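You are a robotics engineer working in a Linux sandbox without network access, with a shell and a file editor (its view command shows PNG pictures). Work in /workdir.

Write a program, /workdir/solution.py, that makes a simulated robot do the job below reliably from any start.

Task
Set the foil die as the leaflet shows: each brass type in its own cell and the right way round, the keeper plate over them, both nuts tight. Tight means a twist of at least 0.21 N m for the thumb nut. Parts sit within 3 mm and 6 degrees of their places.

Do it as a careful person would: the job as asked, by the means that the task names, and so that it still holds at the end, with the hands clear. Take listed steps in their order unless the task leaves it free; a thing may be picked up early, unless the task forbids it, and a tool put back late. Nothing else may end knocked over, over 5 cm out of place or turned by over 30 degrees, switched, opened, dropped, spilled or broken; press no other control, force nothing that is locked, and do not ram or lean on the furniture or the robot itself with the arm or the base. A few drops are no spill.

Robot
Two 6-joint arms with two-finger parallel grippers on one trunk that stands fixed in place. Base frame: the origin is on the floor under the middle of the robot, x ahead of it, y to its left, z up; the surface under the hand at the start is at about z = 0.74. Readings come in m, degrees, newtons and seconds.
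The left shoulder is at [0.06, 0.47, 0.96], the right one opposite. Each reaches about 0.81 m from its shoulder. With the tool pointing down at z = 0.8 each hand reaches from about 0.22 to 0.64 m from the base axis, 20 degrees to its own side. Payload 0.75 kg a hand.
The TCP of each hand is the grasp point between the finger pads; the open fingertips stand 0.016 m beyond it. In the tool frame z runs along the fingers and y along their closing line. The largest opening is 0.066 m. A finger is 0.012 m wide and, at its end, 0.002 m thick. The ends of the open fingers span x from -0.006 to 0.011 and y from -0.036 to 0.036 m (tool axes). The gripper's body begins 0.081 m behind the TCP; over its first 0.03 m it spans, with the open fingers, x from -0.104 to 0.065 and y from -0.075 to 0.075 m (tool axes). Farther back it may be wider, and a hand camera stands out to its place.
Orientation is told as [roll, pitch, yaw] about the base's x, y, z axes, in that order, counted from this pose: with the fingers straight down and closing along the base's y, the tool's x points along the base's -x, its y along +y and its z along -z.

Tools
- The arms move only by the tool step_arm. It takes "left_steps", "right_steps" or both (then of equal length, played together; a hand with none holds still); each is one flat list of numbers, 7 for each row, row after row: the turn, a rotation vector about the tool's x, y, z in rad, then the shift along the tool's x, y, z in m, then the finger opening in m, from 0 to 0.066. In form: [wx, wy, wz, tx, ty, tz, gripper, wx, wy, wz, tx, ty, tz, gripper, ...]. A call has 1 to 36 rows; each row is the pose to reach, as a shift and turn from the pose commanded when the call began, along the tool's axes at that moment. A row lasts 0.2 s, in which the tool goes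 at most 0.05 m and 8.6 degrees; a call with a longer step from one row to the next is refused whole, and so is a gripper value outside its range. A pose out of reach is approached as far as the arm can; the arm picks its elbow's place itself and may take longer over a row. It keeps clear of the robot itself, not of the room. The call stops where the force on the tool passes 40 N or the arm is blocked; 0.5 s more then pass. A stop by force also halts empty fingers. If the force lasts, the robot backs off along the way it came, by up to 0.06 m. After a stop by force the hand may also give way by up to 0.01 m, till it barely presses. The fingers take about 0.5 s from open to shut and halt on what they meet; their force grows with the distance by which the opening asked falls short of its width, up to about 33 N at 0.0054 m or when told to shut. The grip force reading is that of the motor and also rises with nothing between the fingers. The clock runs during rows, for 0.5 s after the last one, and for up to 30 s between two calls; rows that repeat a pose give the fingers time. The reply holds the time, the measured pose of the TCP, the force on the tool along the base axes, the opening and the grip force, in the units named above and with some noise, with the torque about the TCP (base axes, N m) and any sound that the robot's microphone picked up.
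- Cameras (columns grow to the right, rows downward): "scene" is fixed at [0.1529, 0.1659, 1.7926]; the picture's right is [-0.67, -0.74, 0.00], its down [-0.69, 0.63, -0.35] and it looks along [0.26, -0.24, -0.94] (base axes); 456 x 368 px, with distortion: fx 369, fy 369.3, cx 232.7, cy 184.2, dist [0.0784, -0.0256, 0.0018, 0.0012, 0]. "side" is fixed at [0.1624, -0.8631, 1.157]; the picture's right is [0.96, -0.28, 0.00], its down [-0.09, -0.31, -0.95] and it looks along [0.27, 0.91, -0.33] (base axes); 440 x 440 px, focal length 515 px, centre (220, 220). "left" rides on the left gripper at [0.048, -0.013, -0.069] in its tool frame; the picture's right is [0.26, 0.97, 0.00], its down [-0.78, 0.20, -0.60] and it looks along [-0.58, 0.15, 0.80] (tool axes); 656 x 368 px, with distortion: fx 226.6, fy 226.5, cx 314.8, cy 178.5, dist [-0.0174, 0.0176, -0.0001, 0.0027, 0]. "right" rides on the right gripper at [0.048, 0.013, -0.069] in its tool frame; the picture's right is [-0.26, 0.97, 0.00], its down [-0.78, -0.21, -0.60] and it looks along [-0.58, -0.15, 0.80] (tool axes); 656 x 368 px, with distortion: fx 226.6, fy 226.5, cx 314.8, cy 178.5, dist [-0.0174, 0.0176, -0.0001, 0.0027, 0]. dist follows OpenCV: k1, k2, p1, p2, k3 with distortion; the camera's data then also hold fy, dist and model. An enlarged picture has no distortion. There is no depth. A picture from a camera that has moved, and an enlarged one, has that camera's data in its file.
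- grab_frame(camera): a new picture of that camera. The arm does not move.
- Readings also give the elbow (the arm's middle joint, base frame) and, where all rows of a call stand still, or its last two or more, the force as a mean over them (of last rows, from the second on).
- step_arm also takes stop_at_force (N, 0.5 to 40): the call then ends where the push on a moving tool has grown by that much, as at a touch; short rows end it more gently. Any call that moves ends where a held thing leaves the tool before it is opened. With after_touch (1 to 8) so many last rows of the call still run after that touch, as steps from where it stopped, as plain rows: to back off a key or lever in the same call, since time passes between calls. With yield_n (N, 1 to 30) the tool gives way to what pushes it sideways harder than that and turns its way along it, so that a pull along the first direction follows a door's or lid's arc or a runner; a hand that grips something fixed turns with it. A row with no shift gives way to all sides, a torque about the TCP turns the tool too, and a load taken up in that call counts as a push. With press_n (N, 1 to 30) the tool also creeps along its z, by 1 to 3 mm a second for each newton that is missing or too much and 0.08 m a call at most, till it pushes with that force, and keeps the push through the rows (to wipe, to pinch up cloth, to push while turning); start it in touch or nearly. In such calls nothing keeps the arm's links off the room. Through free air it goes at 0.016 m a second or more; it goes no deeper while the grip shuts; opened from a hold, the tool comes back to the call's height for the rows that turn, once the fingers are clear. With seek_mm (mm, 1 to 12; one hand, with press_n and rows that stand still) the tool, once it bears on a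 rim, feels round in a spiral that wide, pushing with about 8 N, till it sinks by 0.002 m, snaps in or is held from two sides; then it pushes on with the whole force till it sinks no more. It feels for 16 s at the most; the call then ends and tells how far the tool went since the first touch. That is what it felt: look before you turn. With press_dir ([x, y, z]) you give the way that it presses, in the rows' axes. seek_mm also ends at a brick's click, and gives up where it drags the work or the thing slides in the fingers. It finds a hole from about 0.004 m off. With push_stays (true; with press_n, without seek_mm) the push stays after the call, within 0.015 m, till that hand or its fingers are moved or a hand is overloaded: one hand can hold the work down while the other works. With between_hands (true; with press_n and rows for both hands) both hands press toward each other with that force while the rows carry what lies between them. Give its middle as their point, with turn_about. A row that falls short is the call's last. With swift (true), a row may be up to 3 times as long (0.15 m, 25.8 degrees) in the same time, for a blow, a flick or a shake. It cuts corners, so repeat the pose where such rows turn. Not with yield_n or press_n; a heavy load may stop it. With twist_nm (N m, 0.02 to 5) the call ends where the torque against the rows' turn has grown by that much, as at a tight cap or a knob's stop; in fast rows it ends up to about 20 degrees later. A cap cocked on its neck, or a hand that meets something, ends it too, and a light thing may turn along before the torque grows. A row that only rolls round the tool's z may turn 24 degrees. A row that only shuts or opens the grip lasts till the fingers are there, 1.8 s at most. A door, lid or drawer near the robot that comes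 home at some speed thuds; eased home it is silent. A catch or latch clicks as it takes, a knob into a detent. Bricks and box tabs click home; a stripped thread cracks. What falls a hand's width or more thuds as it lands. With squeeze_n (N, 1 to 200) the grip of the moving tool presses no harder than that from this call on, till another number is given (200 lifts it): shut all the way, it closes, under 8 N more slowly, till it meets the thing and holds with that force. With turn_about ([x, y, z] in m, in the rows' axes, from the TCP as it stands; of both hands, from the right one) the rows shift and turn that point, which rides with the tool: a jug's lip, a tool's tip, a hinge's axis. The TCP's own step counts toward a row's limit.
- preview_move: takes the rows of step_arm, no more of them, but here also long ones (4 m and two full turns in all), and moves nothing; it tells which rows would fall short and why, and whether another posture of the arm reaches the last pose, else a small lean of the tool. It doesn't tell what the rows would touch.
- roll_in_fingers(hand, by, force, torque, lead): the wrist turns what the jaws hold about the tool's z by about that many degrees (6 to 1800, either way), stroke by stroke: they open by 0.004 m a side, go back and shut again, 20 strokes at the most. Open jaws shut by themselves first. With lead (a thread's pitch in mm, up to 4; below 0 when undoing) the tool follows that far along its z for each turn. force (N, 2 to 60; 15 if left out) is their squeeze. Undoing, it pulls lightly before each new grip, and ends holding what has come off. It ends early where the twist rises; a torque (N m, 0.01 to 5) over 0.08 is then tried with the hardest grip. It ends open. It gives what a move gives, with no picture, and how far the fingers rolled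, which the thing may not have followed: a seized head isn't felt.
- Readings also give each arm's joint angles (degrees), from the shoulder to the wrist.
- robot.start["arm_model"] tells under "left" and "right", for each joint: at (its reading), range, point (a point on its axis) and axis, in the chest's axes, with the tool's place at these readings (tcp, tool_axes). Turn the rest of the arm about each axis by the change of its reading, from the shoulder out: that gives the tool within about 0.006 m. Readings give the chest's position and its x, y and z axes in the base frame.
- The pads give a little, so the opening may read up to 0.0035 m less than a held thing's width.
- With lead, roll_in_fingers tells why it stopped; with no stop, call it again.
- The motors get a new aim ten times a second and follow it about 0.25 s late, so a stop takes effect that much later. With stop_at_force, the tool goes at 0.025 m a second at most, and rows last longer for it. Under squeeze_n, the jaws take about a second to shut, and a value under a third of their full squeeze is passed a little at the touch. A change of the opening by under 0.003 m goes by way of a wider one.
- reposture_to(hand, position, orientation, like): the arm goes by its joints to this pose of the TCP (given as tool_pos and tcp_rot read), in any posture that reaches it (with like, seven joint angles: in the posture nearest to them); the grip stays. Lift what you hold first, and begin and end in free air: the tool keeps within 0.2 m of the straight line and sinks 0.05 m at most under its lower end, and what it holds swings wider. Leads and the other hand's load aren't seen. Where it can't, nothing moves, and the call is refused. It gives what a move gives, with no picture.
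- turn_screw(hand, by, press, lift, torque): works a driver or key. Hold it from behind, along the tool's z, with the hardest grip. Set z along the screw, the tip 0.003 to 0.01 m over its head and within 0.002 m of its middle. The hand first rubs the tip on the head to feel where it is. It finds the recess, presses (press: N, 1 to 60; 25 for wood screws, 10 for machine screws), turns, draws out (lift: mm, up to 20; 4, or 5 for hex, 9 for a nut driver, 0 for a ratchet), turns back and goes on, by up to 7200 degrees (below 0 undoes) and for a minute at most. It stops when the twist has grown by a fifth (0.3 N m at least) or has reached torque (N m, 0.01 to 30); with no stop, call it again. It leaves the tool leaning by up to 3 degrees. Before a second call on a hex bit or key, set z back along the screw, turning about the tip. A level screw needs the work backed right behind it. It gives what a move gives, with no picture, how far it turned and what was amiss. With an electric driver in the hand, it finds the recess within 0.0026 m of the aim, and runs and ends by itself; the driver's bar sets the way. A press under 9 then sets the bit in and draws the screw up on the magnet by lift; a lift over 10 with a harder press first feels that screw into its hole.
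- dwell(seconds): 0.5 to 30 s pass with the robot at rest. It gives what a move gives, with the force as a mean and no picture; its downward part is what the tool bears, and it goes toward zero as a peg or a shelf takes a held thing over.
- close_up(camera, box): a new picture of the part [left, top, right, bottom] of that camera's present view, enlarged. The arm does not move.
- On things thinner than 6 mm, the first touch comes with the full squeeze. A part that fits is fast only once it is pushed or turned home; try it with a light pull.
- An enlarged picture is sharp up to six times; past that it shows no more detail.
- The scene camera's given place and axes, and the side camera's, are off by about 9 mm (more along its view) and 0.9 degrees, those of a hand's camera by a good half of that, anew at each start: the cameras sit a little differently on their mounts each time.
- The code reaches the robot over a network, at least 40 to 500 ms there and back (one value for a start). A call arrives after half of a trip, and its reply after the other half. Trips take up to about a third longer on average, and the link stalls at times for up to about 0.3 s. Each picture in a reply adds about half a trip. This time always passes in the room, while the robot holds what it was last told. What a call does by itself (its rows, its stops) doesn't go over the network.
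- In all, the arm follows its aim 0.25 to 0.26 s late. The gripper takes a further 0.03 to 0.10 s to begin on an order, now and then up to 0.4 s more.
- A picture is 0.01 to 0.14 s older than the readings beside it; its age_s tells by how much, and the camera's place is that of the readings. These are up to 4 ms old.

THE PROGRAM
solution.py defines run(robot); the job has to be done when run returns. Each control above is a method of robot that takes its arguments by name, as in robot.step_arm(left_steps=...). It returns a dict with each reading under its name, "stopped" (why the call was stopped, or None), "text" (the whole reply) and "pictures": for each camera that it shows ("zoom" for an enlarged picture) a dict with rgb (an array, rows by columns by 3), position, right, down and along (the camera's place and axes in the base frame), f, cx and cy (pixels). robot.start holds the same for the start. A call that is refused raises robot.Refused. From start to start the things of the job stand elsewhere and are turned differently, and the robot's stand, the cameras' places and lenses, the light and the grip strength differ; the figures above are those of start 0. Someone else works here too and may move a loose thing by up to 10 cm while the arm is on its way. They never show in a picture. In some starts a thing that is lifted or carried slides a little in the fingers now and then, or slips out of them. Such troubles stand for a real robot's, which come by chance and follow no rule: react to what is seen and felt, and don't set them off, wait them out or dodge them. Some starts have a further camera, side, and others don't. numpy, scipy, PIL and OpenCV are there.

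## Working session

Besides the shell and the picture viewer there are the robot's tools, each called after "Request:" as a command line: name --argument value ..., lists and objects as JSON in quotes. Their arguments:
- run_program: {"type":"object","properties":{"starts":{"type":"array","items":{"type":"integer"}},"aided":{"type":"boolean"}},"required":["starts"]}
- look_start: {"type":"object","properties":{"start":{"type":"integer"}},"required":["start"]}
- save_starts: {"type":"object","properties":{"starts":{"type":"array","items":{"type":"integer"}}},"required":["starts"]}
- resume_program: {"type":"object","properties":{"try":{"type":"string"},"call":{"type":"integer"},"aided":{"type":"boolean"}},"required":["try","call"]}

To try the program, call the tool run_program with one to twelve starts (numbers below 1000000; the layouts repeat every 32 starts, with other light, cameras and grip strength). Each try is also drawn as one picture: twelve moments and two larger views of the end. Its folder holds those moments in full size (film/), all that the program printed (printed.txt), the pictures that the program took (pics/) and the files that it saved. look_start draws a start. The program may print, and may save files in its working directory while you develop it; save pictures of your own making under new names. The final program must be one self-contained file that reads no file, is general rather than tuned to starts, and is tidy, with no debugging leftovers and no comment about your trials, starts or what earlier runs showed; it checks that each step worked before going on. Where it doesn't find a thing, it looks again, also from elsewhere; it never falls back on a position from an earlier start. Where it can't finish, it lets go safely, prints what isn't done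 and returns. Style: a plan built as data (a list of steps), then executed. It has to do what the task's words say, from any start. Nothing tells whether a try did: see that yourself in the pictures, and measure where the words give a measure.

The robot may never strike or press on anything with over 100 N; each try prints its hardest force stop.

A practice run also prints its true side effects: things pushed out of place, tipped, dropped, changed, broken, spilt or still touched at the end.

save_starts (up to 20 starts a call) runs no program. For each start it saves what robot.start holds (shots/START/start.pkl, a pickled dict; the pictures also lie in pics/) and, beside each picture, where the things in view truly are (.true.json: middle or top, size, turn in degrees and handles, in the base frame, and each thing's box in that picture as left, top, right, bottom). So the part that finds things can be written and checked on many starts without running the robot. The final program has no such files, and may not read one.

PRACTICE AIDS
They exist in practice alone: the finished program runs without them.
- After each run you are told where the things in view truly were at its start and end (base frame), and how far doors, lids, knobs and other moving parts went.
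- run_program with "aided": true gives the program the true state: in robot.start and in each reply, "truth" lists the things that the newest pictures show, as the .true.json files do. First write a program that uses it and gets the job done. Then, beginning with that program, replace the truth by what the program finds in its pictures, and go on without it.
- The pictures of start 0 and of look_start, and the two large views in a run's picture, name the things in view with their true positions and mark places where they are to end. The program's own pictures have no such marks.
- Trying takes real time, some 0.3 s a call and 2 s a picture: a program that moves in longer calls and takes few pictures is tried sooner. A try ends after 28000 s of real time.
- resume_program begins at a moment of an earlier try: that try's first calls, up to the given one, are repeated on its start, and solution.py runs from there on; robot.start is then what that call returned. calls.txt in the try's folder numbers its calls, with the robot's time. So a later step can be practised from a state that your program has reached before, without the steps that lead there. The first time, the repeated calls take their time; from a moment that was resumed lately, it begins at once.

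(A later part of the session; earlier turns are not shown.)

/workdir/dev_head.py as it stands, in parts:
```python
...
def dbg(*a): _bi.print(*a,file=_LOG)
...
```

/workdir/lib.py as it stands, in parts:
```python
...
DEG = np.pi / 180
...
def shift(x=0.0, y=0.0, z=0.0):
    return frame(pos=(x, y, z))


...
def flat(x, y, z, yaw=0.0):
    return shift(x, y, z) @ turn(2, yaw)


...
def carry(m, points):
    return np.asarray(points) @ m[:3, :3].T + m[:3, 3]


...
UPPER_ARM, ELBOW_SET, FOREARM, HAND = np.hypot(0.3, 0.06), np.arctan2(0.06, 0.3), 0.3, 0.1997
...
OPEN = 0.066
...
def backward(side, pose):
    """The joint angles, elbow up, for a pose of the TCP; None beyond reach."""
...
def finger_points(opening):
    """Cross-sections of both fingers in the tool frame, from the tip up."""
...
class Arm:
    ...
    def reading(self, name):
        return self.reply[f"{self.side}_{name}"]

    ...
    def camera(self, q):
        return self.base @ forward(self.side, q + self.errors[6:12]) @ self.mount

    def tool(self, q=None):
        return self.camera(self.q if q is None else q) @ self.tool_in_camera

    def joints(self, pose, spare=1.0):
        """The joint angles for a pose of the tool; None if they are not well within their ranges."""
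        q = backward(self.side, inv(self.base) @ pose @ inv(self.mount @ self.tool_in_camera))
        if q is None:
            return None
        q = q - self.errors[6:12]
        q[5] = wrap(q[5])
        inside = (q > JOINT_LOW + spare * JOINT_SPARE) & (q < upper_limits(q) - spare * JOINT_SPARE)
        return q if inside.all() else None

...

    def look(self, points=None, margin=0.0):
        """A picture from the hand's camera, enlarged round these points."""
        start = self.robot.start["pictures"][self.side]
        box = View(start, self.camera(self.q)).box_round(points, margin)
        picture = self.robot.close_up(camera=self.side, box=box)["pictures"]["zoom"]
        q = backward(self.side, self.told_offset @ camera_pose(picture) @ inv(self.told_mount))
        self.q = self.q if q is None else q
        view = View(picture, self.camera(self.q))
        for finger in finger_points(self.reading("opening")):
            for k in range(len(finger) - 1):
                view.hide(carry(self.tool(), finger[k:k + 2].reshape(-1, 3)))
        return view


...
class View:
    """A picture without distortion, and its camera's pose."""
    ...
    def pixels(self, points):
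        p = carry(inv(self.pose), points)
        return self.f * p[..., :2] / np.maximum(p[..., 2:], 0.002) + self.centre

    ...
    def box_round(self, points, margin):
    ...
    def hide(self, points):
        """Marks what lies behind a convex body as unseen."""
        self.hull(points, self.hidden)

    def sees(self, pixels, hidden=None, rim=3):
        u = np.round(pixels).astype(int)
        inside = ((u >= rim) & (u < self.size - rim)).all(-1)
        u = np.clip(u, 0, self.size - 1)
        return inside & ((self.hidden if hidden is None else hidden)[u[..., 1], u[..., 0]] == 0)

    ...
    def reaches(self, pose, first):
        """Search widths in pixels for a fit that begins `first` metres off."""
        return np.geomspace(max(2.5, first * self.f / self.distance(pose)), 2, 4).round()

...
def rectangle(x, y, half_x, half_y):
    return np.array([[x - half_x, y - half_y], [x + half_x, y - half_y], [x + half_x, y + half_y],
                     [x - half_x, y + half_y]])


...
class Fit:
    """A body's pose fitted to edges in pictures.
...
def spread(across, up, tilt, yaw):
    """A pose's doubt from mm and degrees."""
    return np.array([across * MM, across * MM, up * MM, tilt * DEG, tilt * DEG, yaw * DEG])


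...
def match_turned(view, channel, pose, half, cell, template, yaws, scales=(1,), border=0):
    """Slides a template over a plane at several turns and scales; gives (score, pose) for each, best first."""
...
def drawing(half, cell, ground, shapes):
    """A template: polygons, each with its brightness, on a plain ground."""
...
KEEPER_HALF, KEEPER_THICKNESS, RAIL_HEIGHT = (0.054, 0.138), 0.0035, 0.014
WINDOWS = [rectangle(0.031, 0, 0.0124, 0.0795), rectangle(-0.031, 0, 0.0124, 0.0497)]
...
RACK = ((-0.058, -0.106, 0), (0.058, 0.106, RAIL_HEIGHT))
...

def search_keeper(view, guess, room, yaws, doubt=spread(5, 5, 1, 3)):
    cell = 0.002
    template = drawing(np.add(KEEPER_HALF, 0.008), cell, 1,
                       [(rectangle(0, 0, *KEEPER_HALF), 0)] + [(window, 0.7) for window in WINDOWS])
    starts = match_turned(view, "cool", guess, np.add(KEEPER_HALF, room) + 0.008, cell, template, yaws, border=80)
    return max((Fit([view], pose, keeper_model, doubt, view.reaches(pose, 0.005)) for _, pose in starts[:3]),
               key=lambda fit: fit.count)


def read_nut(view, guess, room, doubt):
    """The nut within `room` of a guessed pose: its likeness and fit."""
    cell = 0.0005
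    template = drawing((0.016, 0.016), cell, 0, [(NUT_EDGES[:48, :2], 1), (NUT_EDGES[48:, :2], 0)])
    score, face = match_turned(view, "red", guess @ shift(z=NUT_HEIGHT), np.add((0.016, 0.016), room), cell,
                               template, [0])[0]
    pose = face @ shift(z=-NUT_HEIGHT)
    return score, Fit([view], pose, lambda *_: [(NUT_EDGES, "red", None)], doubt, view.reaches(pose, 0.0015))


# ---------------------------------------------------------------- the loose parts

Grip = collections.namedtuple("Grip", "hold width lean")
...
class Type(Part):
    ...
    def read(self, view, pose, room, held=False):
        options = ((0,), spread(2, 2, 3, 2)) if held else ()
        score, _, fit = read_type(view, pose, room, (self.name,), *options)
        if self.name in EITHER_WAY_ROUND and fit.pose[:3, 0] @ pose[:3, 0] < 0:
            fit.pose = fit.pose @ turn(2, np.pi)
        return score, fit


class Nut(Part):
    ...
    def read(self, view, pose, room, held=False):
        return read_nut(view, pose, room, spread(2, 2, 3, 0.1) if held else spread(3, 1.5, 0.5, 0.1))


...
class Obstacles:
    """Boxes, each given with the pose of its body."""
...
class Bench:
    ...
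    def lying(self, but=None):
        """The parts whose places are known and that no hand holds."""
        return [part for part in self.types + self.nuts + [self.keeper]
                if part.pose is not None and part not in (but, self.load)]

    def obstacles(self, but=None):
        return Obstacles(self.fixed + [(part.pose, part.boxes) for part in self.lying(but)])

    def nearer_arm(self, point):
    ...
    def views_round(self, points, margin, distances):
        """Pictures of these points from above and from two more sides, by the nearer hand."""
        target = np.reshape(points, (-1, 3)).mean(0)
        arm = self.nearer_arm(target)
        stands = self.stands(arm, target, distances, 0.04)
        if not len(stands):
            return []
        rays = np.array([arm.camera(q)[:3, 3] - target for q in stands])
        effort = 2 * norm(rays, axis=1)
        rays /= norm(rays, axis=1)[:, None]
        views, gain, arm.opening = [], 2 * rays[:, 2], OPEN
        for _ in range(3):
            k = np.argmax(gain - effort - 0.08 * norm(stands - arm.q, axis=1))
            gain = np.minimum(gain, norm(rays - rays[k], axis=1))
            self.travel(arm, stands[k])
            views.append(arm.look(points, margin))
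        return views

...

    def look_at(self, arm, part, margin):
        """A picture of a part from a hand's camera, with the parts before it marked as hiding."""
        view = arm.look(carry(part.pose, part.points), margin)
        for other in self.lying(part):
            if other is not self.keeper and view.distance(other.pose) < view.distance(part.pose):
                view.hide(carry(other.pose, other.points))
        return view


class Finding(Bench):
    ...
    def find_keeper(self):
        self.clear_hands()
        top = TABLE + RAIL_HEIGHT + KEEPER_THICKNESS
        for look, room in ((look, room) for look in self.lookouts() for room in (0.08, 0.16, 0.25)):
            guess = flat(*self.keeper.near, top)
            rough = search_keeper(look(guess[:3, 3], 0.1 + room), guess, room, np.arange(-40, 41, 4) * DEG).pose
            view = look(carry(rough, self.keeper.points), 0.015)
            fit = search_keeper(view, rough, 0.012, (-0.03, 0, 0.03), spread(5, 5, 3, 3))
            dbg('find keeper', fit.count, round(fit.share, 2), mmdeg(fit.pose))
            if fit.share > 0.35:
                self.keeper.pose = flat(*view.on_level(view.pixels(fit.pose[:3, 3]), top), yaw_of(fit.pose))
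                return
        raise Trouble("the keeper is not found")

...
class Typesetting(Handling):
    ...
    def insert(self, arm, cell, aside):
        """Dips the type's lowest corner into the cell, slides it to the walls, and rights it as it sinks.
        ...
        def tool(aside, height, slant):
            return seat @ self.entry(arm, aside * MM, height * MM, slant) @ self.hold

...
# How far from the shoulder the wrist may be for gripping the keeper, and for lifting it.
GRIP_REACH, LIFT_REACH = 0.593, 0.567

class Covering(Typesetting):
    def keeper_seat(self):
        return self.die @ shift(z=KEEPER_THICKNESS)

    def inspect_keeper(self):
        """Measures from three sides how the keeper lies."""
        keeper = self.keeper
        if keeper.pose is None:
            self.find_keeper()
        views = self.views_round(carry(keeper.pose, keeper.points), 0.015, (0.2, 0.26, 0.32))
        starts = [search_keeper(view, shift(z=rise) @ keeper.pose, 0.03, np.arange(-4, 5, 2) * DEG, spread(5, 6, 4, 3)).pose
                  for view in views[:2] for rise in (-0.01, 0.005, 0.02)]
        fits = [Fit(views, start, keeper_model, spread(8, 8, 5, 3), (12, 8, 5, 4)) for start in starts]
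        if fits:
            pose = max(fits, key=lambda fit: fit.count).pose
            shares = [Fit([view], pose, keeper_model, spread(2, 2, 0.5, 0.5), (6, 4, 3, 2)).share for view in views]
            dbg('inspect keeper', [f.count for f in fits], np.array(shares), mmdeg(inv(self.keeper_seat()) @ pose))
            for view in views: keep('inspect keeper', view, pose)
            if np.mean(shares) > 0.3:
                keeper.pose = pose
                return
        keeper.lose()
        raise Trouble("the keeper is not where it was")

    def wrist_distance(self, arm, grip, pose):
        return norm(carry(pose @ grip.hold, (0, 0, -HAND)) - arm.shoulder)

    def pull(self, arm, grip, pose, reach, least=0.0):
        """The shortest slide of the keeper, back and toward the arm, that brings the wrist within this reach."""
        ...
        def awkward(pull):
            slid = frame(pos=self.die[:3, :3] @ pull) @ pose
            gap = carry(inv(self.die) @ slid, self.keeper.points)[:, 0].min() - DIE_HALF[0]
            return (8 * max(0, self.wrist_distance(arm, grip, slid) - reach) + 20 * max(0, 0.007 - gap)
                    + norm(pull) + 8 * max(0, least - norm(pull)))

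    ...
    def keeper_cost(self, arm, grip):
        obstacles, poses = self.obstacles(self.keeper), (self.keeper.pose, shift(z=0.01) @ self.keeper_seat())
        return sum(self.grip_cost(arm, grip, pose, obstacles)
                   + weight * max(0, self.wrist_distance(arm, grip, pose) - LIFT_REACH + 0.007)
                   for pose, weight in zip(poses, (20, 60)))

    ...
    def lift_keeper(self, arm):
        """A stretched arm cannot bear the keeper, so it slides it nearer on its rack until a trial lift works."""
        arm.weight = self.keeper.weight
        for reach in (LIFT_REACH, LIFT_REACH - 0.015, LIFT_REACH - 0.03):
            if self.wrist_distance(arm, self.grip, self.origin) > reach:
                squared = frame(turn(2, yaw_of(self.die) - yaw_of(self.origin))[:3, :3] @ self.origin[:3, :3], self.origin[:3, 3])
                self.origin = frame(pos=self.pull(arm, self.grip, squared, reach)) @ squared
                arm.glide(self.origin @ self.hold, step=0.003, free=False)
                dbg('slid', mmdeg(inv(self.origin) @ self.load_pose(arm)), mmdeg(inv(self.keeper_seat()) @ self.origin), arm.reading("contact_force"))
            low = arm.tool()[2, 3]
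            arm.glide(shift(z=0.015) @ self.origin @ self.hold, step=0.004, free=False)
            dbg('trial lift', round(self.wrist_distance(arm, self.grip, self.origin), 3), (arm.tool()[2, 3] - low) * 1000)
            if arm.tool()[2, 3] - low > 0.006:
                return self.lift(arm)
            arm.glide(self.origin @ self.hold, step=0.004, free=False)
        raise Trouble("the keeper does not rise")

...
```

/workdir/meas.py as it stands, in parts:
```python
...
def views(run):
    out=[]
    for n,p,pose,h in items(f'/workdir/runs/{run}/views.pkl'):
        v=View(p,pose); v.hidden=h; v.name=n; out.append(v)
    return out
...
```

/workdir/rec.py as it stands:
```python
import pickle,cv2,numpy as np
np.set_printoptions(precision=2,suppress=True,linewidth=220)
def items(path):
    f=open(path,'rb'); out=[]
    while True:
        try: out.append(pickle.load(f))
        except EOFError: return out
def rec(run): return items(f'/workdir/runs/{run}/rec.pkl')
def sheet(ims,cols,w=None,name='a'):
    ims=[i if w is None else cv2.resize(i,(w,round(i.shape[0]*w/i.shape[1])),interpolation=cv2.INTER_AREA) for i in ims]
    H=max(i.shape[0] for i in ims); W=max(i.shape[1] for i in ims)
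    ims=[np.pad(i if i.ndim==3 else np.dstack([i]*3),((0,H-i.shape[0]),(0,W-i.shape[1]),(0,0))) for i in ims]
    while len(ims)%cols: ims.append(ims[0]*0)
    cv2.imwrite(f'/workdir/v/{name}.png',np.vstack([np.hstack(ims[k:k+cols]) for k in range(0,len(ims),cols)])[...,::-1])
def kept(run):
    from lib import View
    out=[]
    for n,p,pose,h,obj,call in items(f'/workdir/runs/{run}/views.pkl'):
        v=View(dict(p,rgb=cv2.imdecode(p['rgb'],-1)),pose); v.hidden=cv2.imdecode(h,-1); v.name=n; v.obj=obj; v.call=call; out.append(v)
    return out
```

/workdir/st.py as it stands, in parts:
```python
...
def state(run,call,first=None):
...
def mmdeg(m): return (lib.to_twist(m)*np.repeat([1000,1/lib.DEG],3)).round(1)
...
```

```bash
cd /workdir && for s in 98 99 100 101; do echo "=== $s"; grep -E "TROUBLE|STOPPED|needs another|^  #" runs/032_start$s/log.txt | head -12 | cut -c1-200; grep -E "^misfit|^fingers|^leaflet" runs/032_start$s/log.txt | cut -c1-200; done; grep -n -B22 -A32 "STOPPED" runs/032_start99/log.txt | grep -v spot | cut -c1-200
```

```text
=== 98
TROUBLE lay the keeper the keeper is not where it was
TROUBLE lay the keeper the keeper is not found
TROUBLE lay the keeper the keeper is not where it was
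TROUBLE lay the keeper the keeper is not where it was
TROUBLE lay the keeper the keeper is not where it was
TROUBLE lay the keeper the keeper is not where it was
TROUBLE lay the keeper the keeper is not where it was
leaflet 0.9845887422561646 [752.2 -19.7 740.    0.    0.   -0.4]
fingers left 59 0.8676470588235294 [-8.48  1.61  3.44  3.35  0.18 -5.96]
misfit [0.94 1.12 0.29 2.08 1.38 1.22 1.15 2.35 2.09 1.62] [ 12.43 -15.08  -0.2    0.25   0.52  -0.49   0.88  -0.43  -0.08  -3.57   0.03   0.08   8.29  -1.33  -2.67  -0.31   0.11   0.  ]
fingers right 60 0.8823529411764706 [ 3.64 -3.74  1.63  3.41 -0.2   4.23]
misfit [0.58 0.97 1.21 1.35 1.05 1.22 0.59 1.48 2.   1.72] [  4.5  -12.13  -0.31   0.16   0.22  -0.21  -0.38  -0.07   0.01   0.38  -0.69  -1.55  -2.46   4.11  -0.91  -0.23  -0.44  -0.37]
=== 99
  #144 STOPPED step_arm stopped in row 8 (right hand): the held thing left the tool; the commanded pose is now the measured one
TROUBLE set the R in cell 7 the right arm was stopped
TROUBLE lay the keeper the keeper is not where it was
TROUBLE lay the keeper the keeper does not come into reach
TROUBLE lay the keeper the keeper is not where it was
TROUBLE lay the keeper the keeper is not where it was
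TROUBLE lay the keeper the keeper is not where it was
TROUBLE lay the keeper the keeper is not where it was
TROUBLE lay the keeper the keeper is not where it was
leaflet 0.9701317548751831 [707.9 -26.8 740.    0.    0.   -1.3]
fingers left 50 0.7352941176470589 [ 1.24 -0.8  -4.04  3.16 -1.88  7.56]
misfit [1.12 1.96 0.88 0.61 0.82 0.84 0.75 2.31 0.84 1.35] [-25.8   11.6   -0.6   -0.04   0.63   0.18  -0.32  -0.37  -0.32  -1.02   0.96  -2.32  -1.2    1.26   4.94  -0.14  -0.22  -0.04]
fingers right 61 0.8970588235294118 [-0.99 -2.06  0.56  4.28  0.85  2.44]
misfit [1.24 0.83 1.09 1.88 1.3  0.9  1.79 1.21 0.68 1.39] [-13.28   9.49  -0.45   0.11   0.14  -0.08  -0.15  -0.18   0.07   3.08   0.26  -1.34   1.81   2.05   0.16  -0.34  -0.31  -0.31]
=== 100
needs another grip
TROUBLE lay the keeper the keeper is not where it was
TROUBLE lay the keeper the keeper is not found
TROUBLE lay the keeper the keeper is not found
TROUBLE lay the keeper the keeper is not found
TROUBLE lay the keeper the keeper is not found
TROUBLE lay the keeper the keeper is not found
TROUBLE lay the keeper the keeper is not found
leaflet 0.9805362820625305 [714.9 -71.  740.    0.    0.   -0.5]
fingers left 59 0.8676470588235294 [-4.91 -0.63  7.3  -2.28  0.57 -2.81]
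misfit [1.29 0.82 1.81 1.68 0.87 1.84 0.95 1.41 1.65 1.18] [-11.15  -4.06   0.23   0.09  -0.09  -0.31   0.55   0.2   -0.04  -1.56   0.88  -1.91   5.27   1.33  -6.15   0.58  -0.2   -0.1 ]
fingers right 53 0.7794117647058824 [-3.03  1.51 -3.44 -1.77  2.39 -1.98]
misfit [0.86 0.87 0.88 1.31 3.08 6.9  1.75 1.26 1.48 1.67] [-8.73 -7.46  0.74 -0.09  0.58 -0.51 -0.91 -0.26 -0.15  3.24  3.78 -0.7   3.32 -1.25  4.31  0.29  0.01 -0.06]
=== 101
TROUBLE lay the keeper the keeper is not where it was
TROUBLE lay the keeper the keeper is not found
TROUBLE lay the keeper the keeper is not found
TROUBLE lay the keeper the keeper is not found
TROUBLE lay the keeper the keeper is not found
TROUBLE lay the keeper the keeper is not found
TROUBLE lay the keeper the keeper is not found
leaflet 0.9771597385406494 [747.2 -16.6 740.    0.    0.   -0.8]
fingers left 59 0.8676470588235294 [-0.33 -1.14  6.73 -1.3  -1.69  8.02]
misfit [2.31 0.85 1.27 2.11 2.36 1.71 1.83 1.32 1.72 3.19] [-0.08  0.67  0.66 -0.29  0.68  0.23 -0.42 -0.33 -0.38  3.32 -2.26 -4.28  0.4   1.61 -5.85  0.28 -0.18  0.03]
fingers right 57 0.8382352941176471 [ 0.29  5.14 -0.5  -2.2   0.3  -2.35]
misfit [0.26 1.03 0.63 0.71 1.36 1.22 1.44 2.03 1.6  1.09] [-4.39 -0.43 -2.06  0.17  0.42 -0.41 -0.73 -0.22 -0.39  0.45 -0.31 -1.73 -0.11 -4.61  0.6   0.17 -0.02 -0.1 ]
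75-MOVE I right lean 22 0.022 [ 0.3  -0.    0.74] 0 None
76-refind I 0.99 [-1.5  0.3  0.8  0.4  0.2 -0.2]
77-at grip [-0.6  0.2 -0.  -0.   0.1 -0.3]
78-gripped 0.021 33.6
79-hold I 0.74 65 0.5 [-1.2  0.6  0.3  0.3  0.2 -0.2] 0.021
80-die 219 0.9 [-0.2 -0.1  0.3 -0.2 -0.2  0. ]
81-entry [-0.2  0.4 10.2  6.8 -3.8 -0.2]
82-down  [ 1.8  2.   7.8  7.1 -4.3 -0.2] [0.3, 0.8, 5.7]
83-slide [-0.4  0.9  7.   7.5 -4.5 -0.3] [17.2, 14.5, -6.7]
84-home  [ 0.7  1.2  0.3 -0.  -0.1  0. ] [-16.9, -14.0, 3.8]
85-seated I 0.99 81 0.5 [ 0.5 -0.3  0.4 -0.  -0.  -0.2]
86-== call 126 ('set the R in cell 7', 0) t 275.3 real 162
87-MOVE R left lean 0 0.022 [0.42 0.25 0.74] 0 (array([0.3, 0. ]), 0, 0)
88-refind R 0.97 [-1.2 -0.6 -0.2 -0.1 -0.2 -0.1]
89-at grip [ 1.  -0.   0.8 -0.1 -0.2  0.2]
90-gripped 0.021 33.2
91-hold R 0.95 127 0.78 [ 1.8 -0.4 -0.  -0.  -0.4  0. ] 0.021
92-put [ 0.   0.1  0.2  0.1 -0.1 -0. ]
93-MOVE R right lean 12 0.022 [0.3  0.   0.74] 0 None
94-refind R 0.98 [-0.1  1.1 -0.1  0.2 -0.2 -0.1]
95-at grip [-0.   0.8  1.2  0.3  0.1 -0.1]
96-gripped 0.021 32.7
97:  #144 STOPPED step_arm stopped in row 8 (right hand): the held thing left the tool; the commanded pose is now the measured one
98-TROUBLE set the R in cell 7 the right arm was stopped
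99-== call 145 ('set the R in cell 7', 1) t 335.2 real 193
121-MOVE R right lean 22 0.022 [ 0.3  -0.    0.74] 0 None
122-refind R 0.98 [-0.1  1.3  0.5  0.  -0.2  0.3]
123-at grip [ 0.3 -0.4  0.3  0.1  0.1 -0.1]
124-gripped 0.021 33.1
125-hold R 0.89 123 0.73 [ 1.4 -0.1  0.2 -0.2 -0.7 -0.2] 0.021
126-die 221 0.9 [-0.4 -0.1  0.2 -0.2 -0.2  0. ]
127-entry [ 0.1  0.6 10.1  6.7 -4.  -0.2]
128-down  [ 0.1  1.4  5.7  6.9 -3.8 -0.4] [-7.8, -4.4, 3.2]
129-slide [-0.1  1.3  6.   7.3 -4.2 -0.3] [17.0, 15.7, -8.2]
```

```bash
cd /workdir && ls runs/032_start99 | head -20; ls runs/032_start99/film; python3 - <<'EOF'
from rec import *
from lib import *
V=[v for v in kept('032_start99') if v.name=='recover']
print([v.call for v in V])
V2=[v for v in kept('032_start101') if v.name=='recover']
sheet([(255*(v.rgb/255.)**.7).astype(np.uint8) for v in V[:4]+V2[:2]],3,600)
EOF
```

```text
calls.txt
film
film.png
log.txt
notes.pkl
pics
printed.txt
rec.pkl
solution.py
state_0.pkl
state_126.pkl
state_145.pkl
state_185.pkl
state_202.pkl
state_237.pkl
state_268.pkl
state_28.pkl
state_284.pkl
state_313.pkl
state_332.pkl
00_0s.png
01_48s.png
02_97s.png
03_164s.png
04_241s.png
05_385s.png
06_529s.png
07_771s.png
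08_903s.png
09_1122s.png
10_1321s.png
11_1618s.png
[168, 447, 543, 589, 628, 668, 707]
```

View /workdir/v/a.png

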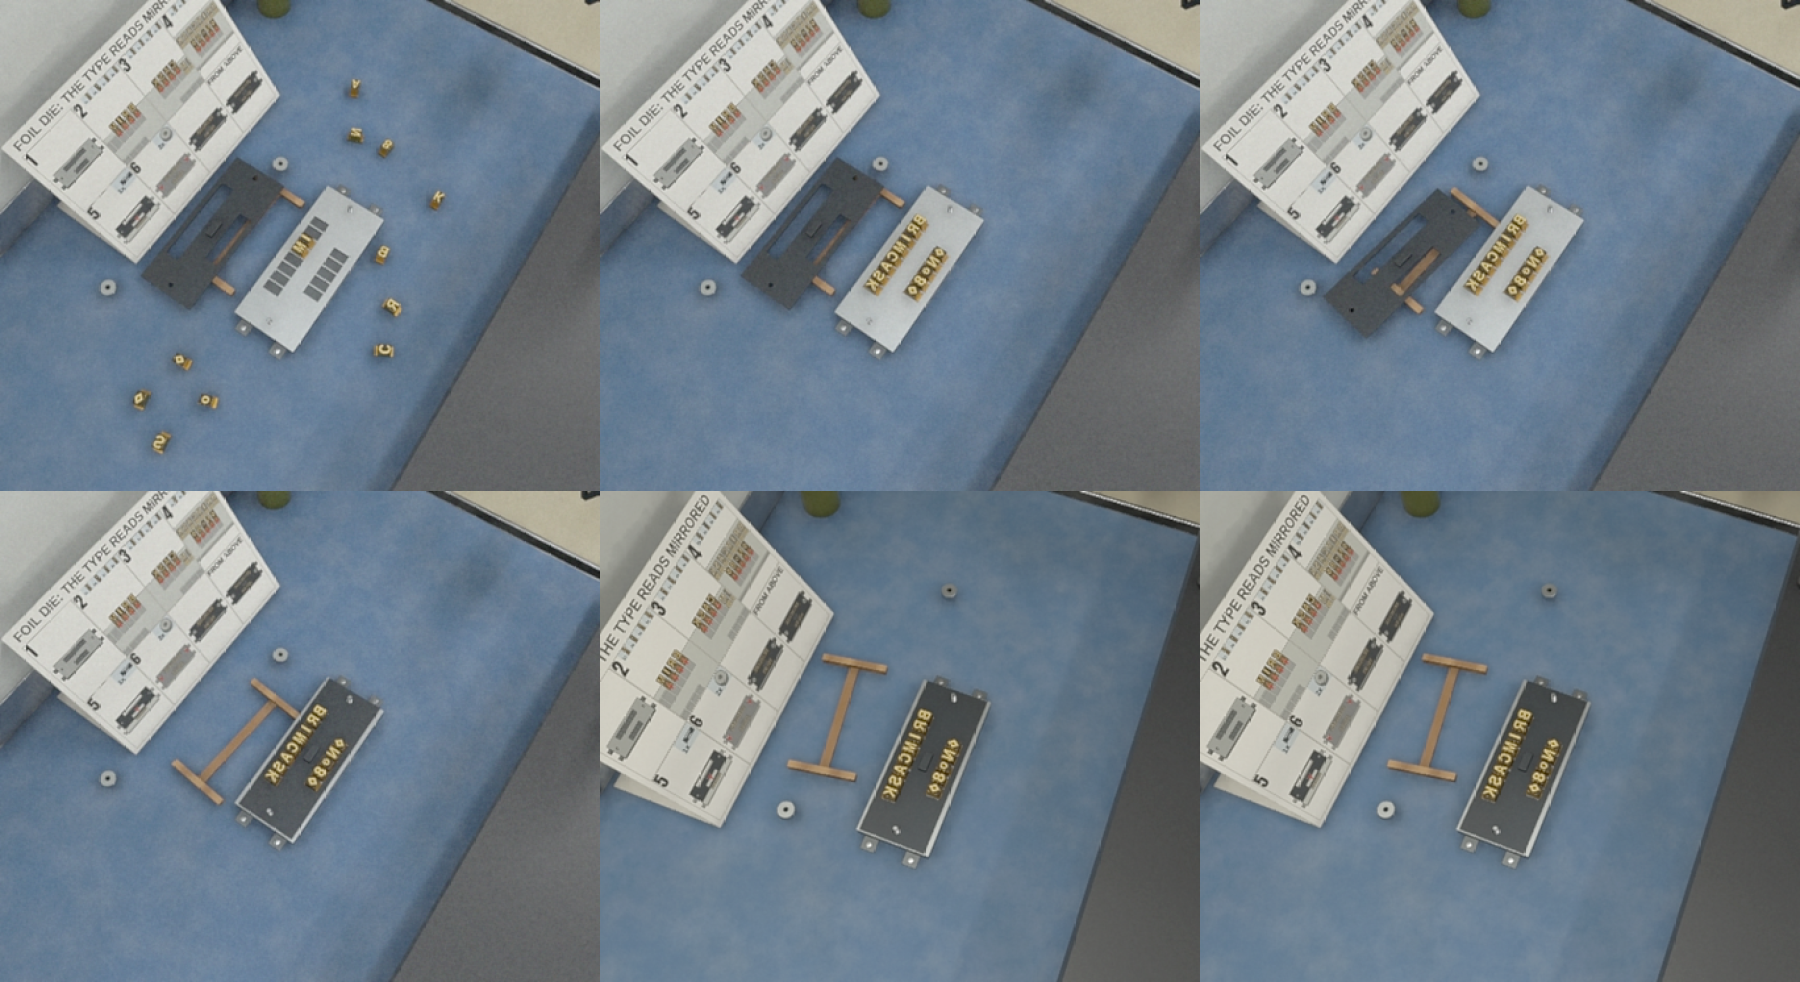

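```bash
cd /workdir && python3 - <<'EOF'
import re
def sub(f,a,b):
    s=open(f).read(); assert s.count(a)==1,(f,a,s.count(a)); open(f,'w').write(s.replace(a,b))
sub('src/20_arm.py','''    def joints(self, pose, spare=1.0):
        """The joint angles for a pose of the tool; None if they are not well within their ranges."""
        q = backward(self.side, inv(self.base) @ pose @ inv(self.mount @ self.tool_in_camera))
''','''    def nominal(self, pose):
        """The pose that an arm without errors would have where this one has its tool at `pose`."""
        return inv(self.base) @ pose @ inv(self.mount @ self.tool_in_camera)

    def stretch(self, pose):
        """The distance from the shoulder to the wrist."""
        return norm(carry(self.nominal(pose), (0, 0, -HAND)) - self.shoulder)

    def joints(self, pose, spare=1.0):
        """The joint angles for a pose of the tool; None if they are not well within their ranges."""
        q = backward(self.side, self.nominal(pose))
''')
sub('src/20_arm.py','''    def look(self, points=None, margin=0.0):
        """A picture from the hand's camera, enlarged round these points."""
        start = self.robot.start["pictures"][self.side]
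        box = View(start, self.camera(self.q)).box_round(points, margin)
''','''    def view(self, picture, opening):
        """A picture from the hand's camera as a view from where it is now, with the fingers marked as hiding."""
        view = View(picture, self.camera(self.q))
        for finger in finger_points(opening):
            for k in range(len(finger) - 1):
                view.hide(carry(self.tool(), finger[k:k + 2].reshape(-1, 3)))
        return view

    def in_sight(self, points, stands):
        """For each set of joint angles, the share of these points that the open hand's camera shows."""
        view = self.view(self.robot.start["pictures"][self.side], OPEN)
        return np.array([view.sees(view.pixels(carry(view.pose @ inv(self.camera(q)), points))).mean() for q in stands])

    def look(self, points=None, margin=0.0):
        """A picture from the hand's camera, enlarged round these points."""
        box = View(self.robot.start["pictures"][self.side], self.camera(self.q)).box_round(points, margin)
''')
sub('src/20_arm.py','''        view = View(picture, self.camera(self.q))
        for finger in finger_points(self.reading("opening")):
            for k in range(len(finger) - 1):
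                view.hide(carry(self.tool(), finger[k:k + 2].reshape(-1, 3)))
        return view
''','''        return self.view(picture, self.reading("opening"))
''')
sub('src/60_bench.py','''        effort = 2 * norm(rays, axis=1)
''','''        effort = 2 * norm(rays, axis=1) - 2 * arm.in_sight(points, stands)
''')
sub('src/60_bench.py','''        return Obstacles(self.fixed + [(part.pose, part.boxes) for part in self.lying(but)])
''','''        """All that stands in a hand's way but this part; the keeper's rack counts with the keeper."""
        fixed = [(pose, boxes) for pose, boxes in self.fixed if but is not self.keeper or boxes != [RACK]]
        return Obstacles(fixed + [(part.pose, part.boxes) for part in self.lying(but)])
''')
sub('src/60_bench.py','''    def look_at(self, arm, part, margin):''','''    def mask_types(self, view):
        """Marks the types that are set as hiding what lies behind them."""
        for part in self.types:
            if part.done:
                view.hide(carry(part.pose, part.points))
        return view

    def look_at(self, arm, part, margin):''')
sub('src/60_bench.py','''            view = look(carry(rough, self.keeper.points), 0.015)
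''','''            view = self.mask_types(look(carry(rough, self.keeper.points), 0.015))
''')
sub('src/60_bench.py','''            if fit.share > 0.35:
                self.keeper.pose''','''            if fit.share > 0.35 and fit.count > 70:
                self.keeper.pose''')
sub('src/47_keeper_nut.py','''def search_keeper(view, guess, room, yaws, doubt=spread(5, 5, 1, 3)):
    cell = 0.002
    template = drawing(np.add(KEEPER_HALF, 0.008), cell, 1,
                       [(rectangle(0, 0, *KEEPER_HALF), 0)] + [(window, 0.7) for window in WINDOWS])
    starts = match_turned(view, "cool", guess, np.add(KEEPER_HALF, room) + 0.008, cell, template, yaws, border=80)
    return max((Fit([view], pose, keeper_model, doubt, view.reaches(pose, 0.005)) for _, pose in starts[:3]),
               key=lambda fit: fit.count)
''','''def search_keeper(view, guess, room, yaws, doubt=spread(5, 5, 1, 3)):
    """The keeper's best fit, with the mat or with brass showing through its windows."""
    cell, half, starts = 0.002, np.add(KEEPER_HALF, 0.008), []
    for channel, through in (("cool", 0.7), ("blue", 0.25)):
        template = drawing(half, cell, 1, [(rectangle(0, 0, *KEEPER_HALF), 0)] + [(window, through) for window in WINDOWS])
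        starts += match_turned(view, channel, guess, half + room, cell, template, yaws, border=80)[:2]
    return max((Fit([view], pose, keeper_model, doubt, view.reaches(pose, 0.005)) for _, pose in starts),
               key=lambda fit: fit.count)


def fit_keeper(views, guess):
    """The keeper's pose from several views, and the share of its edges that each of them then shows."""
    def best(starts):
        return max((Fit(views, start, keeper_model, spread(8, 8, 5, 3), (12, 8, 5, 4)) for start in starts),
                   key=lambda fit: fit.count).pose

    pose = best([guess] + [search_keeper(view, shift(z=rise) @ guess, 0.03, np.arange(-4, 5, 2) * DEG, spread(5, 6, 4, 3)).pose
                           for view in views[:2] for rise in (-0.01, 0.005, 0.02)])
    pose = best([pose @ shift(y=along) for along in np.arange(-3, 4) * 0.007])
    return pose, [Fit([view], pose, keeper_model, spread(2, 2, 0.5, 0.5), (6, 4, 3, 2)).share for view in views]
''')
sub('src/80_keeper.py','''        starts = [search_keeper(view, shift(z=rise) @ keeper.pose, 0.03, np.arange(-4, 5, 2) * DEG, spread(5, 6, 4, 3)).pose
                  for view in views[:2] for rise in (-0.01, 0.005, 0.02)]
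        fits = [Fit(views, start, keeper_model, spread(8, 8, 5, 3), (12, 8, 5, 4)) for start in starts]
        if fits:
            pose = max(fits, key=lambda fit: fit.count).pose
            shares = [Fit([view], pose, keeper_model, spread(2, 2, 0.5, 0.5), (6, 4, 3, 2)).share for view in views]
            dbg('inspect keeper', [f.count for f in fits], np.array(shares), mmdeg(inv(self.keeper_seat()) @ pose))
''','''        if views:
            pose, shares = fit_keeper([self.mask_types(view) for view in views], keeper.pose)
            dbg('inspect keeper', np.array(shares), mmdeg(inv(self.keeper_seat()) @ pose))
''')
sub('src/80_keeper.py','''    def wrist_distance(self, arm, grip, pose):
        return norm(carry(pose @ grip.hold, (0, 0, -HAND)) - arm.shoulder)

''','')
s=open('src/80_keeper.py').read()
s=s.replace('self.wrist_distance(arm, grip, slid)','arm.stretch(slid @ grip.hold)').replace('self.wrist_distance(arm, grip, pose)','arm.stretch(pose @ grip.hold)').replace('self.wrist_distance(arm, self.grip, self.origin)','arm.stretch(self.origin @ self.hold)')
s=s.replace('GRIP_REACH, LIFT_REACH = 0.593, 0.567','GRIP_REACH, LIFT_REACH = 0.58, 0.567')
open('src/80_keeper.py','w').write(s)
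EOF
python3 build.py whole.py
cat > t16.py <<'EOF'
from st import *
from lib import *
import time,glob
for run,call in (('032_start98',395),('032_start99',423),('032_start100',384),('032_start101',383)):
    j=state(run,call); V=[v for v in kept(run) if v.name=='inspect keeper']
    for k in range(0,len(V),3):
        old=mmdeg(inv(j.keeper_seat())@V[k].obj)
        if abs(old[0])>190: continue
        ondie=abs(old[0])<60
        t=time.time()
        pose,sh=fit_keeper([j.mask_types(v) for v in V[k:k+3]], j.keeper_seat() if ondie else V[k].obj@shift(.004,.015,.002))
        print(run,V[k].call,old,'->',mmdeg(inv(j.keeper_seat())@pose),np.array(sh),round(time.time()-t,1))
        if ondie:
            pose,sh=fit_keeper(V[k:k+3], j.keeper_seat()@flat(.012,-.01,.012,.03)); print('    from off',mmdeg(inv(j.keeper_seat())@pose),np.array(sh))
    for v in [v for v in kept(run) if v.name=='recover'][-2:]:
        j.mask_types(v)
        f=search_keeper(v,flat(*j.die[:2,3]+(.03,.02),.7575),.08,np.arange(-40,41,4)*DEG); print('  scene',f.count,f.share,mmdeg(inv(j.keeper_seat())@f.pose))
EOF
python3 t16.py; python3 - <<'EOF'
import sys; sys.path.insert(0,'/workdir')
from st import *
from lib import *
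for run in ('032_start98','032_start99','032_start100','032_start101'):
    for n in items(f'/workdir/runs/{run}/notes.pkl'):
        pass
EOF
```

```text
032_start98 404 [165.8  31.3  -3.8  -0.1   0.3   6. ] -> [165.8  31.3  -3.8  -0.1   0.3   6. ] [0.73 0.67 0.74] 0.5
032_start98 434 [138.3  67.9  -4.4  -0.    0.1   4.2] -> [138.3  67.9  -4.4  -0.1   0.1   4.2] [0.6  0.64 0.54] 0.5
032_start98 462 [23.6 -8.7  9.9 -0.4 -5.1 -0.1] -> [ 0.6 -0.8  0.8  0.1 -0.4 -0. ] [0.95 0.96 0.95] 0.4
    from off [ 0.6 -0.8  0.8  0.1 -0.4 -0. ] [0.94 0.96 0.95]
  scene 182 0.9680851063829787 [ 1.6 -1.9 -2.6 -0.2  0.1  0. ]
  scene 179 0.9521276595744681 [ 1.6 -1.9 -2.5 -0.2  0.1  0. ]
032_start99 431 [178.9  58.2  -4.1   0.1  -0.    0. ] -> [179.   42.1  -4.2   0.1  -0.1   0. ] [0.61 0.57 0.56] 0.5
032_start99 456 [178.6  42.4  -4.   -0.2  -0.   -0. ] -> [178.6  42.4  -4.   -0.2  -0.   -0. ] [0.67 0.47 0.63] 0.5
032_start99 468 [174.1  52.7  -3.9  -0.2   0.3  -0.7] -> [174.1  52.8  -3.9  -0.2   0.2  -0.7] [0.76 0.57 0.6 ] 0.5
032_start99 481 [170.3  63.5  -6.3   2.3   0.2  -2.8] -> [170.3  63.4  -6.3   2.3   0.2  -2.8] [0.58 0.71 0.57] 0.5
032_start99 493 [166.8  73.8  -6.4   2.3   0.1  -3.7] -> [166.8  73.8  -6.4   2.3   0.2  -3.7] [0.59 0.72 0.56] 0.5
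032_start99 505 [165.7  81.4  -6.1   2.3   0.2  -5.5] -> [165.7  81.3  -6.    2.3   0.3  -5.5] [0.61 0.72 0.61] 0.6
032_start99 517 [163.   90.1  -5.9   2.3   0.3  -5.9] -> [163.   90.1  -5.9   2.3   0.3  -5.9] [0.6  0.7  0.58] 0.6
032_start99 529 [161.2  95.8  -5.9   2.3   0.1  -7.5] -> [161.2  95.7  -5.8   2.3   0.2  -7.5] [0.63 0.72 0.59] 0.6
032_start99 551 [161.1  95.9  -5.7   2.4   0.2  -7.5] -> [161.1  95.9  -5.7   2.4   0.2  -7.5] [0.49 0.6  0.67] 0.6
032_start99 575 [ -7.7  11.9 -15.9   0.6   1.    0.3] -> [ 0.1 -0.7  0.6 -0.2  0.4  0.5] [0.82 0.89 0.81] 0.5
    from off [ 0.1 -0.3  0.6 -0.3  0.4  0.5] [0.82 0.89 0.83]
032_start99 614 [33.8 -4.5  6.6  3.7  6.7  2.5] -> [-0.2 -0.7  0.6 -0.1 -0.2  0.5] [0.92 0.96 0.94] 0.5
    from off [-0.2 -0.7  0.6 -0.1 -0.2  0.5] [0.92 0.96 0.9 ]
032_start99 653 [ 28.1 -12.3 -12.3   0.5   8.7   0.2] -> [-0.1 -0.8  0.5 -0.1 -0.1  0.5] [0.97 0.96 0.94] 0.5
    from off [-0.1 -0.8  0.5 -0.1 -0.1  0.5] [0.97 0.97 0.93]
032_start99 693 [ 28.2 -13.1 -11.3   0.3   9.9   0.2] -> [-0.2 -1.   0.6 -0.1 -0.3  0.5] [0.92 0.94 0.93] 0.5
    from off [-0.2 -1.   0.6 -0.1 -0.3  0.5] [0.95 0.94 0.9 ]
032_start99 732 [ 26.4   4.1 -15.8   0.4   1.9   0.2] -> [-0.2 -0.9  0.7 -0.1 -0.3  0.5] [0.93 0.96 0.9 ] 0.5
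    from off [-0.2 -0.8  0.7 -0.1 -0.3  0.5] [0.94 0.96 0.88]
  scene 179 0.9728260869565217 [ 2.  -3.2 -8.2 -0.2  0.9  0.2]
  scene 177 0.9619565217391305 [ 2.  -3.2 -8.3 -0.2  0.8  0.2]
032_start100 391 [148.1  22.7  -3.7  -0.1   0.   -7. ] -> [148.1  22.8  -3.7  -0.1   0.   -7. ] [0.56 0.73 0.72] 0.5
032_start100 403 [137.9  11.8  -3.7  -0.1  -0.4  -6.7] -> [138.1  11.9  -3.5  -0.1  -0.   -6.7] [0.53 0.64 0.71] 0.6
032_start100 415 [134.7   3.3  -3.6  -0.1  -0.   -5.8] -> [134.7   3.3  -3.6  -0.1  -0.1  -5.8] [0.52 0.65 0.7 ] 0.6
032_start100 427 [131.1  -5.7  -3.8  -0.   -0.1  -4.8] -> [131.1  -5.7  -3.7  -0.   -0.   -4.8] [0.45 0.64 0.69] 0.6
032_start100 454 [ 14.3 -22.3 -11.7   0.3   2.3  -0. ] -> [ 0.3 -1.   0.5  0.  -0.3 -0.1] [0.95 0.96 0.96] 0.4
    from off [ 0.2 -1.1  0.5  0.  -0.3 -0.2] [0.95 0.98 0.95]
  scene 184 0.989247311827957 [ 2.5  0.2 -8.4  0.1  0.1 -0.2]
  scene 184 0.989247311827957 [ 2.4  0.2 -8.3  0.1  0.1 -0.2]
032_start101 390 [168.9 -30.9  -3.9   0.    0.1   8.8] -> [168.9 -30.8  -3.9   0.    0.1   8.8] [0.59 0.67 0.58] 0.6
032_start101 403 [156.6 -43.6  -4.2   0.    0.1   8.6] -> [156.6 -43.5  -4.2   0.    0.1   8.6] [0.53 0.63 0.7 ] 0.6
032_start101 415 [153.3 -53.   -4.4   0.1   0.    9.2] -> [153.3 -53.1  -4.4   0.1   0.    9.2] [0.5  0.67 0.68] 0.6
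032_start101 438 [-21.3 -19.5   2.3   5.3  -0.7   4.9] -> [ 0.3  0.4  0.4  0.1 -0.1 -0.4] [0.98 0.94 0.9 ] 0.4
    from off [ 0.4  0.4  0.4  0.1 -0.1 -0.3] [0.98 0.92 0.82]
  scene 183 0.9945652173913043 [ 2.1 -2.9 -6.7 -0.1  0.1 -0.4]
  scene 183 0.9945652173913043 [ 2.1 -2.9 -6.6 -0.2  0.1 -0.4]
```

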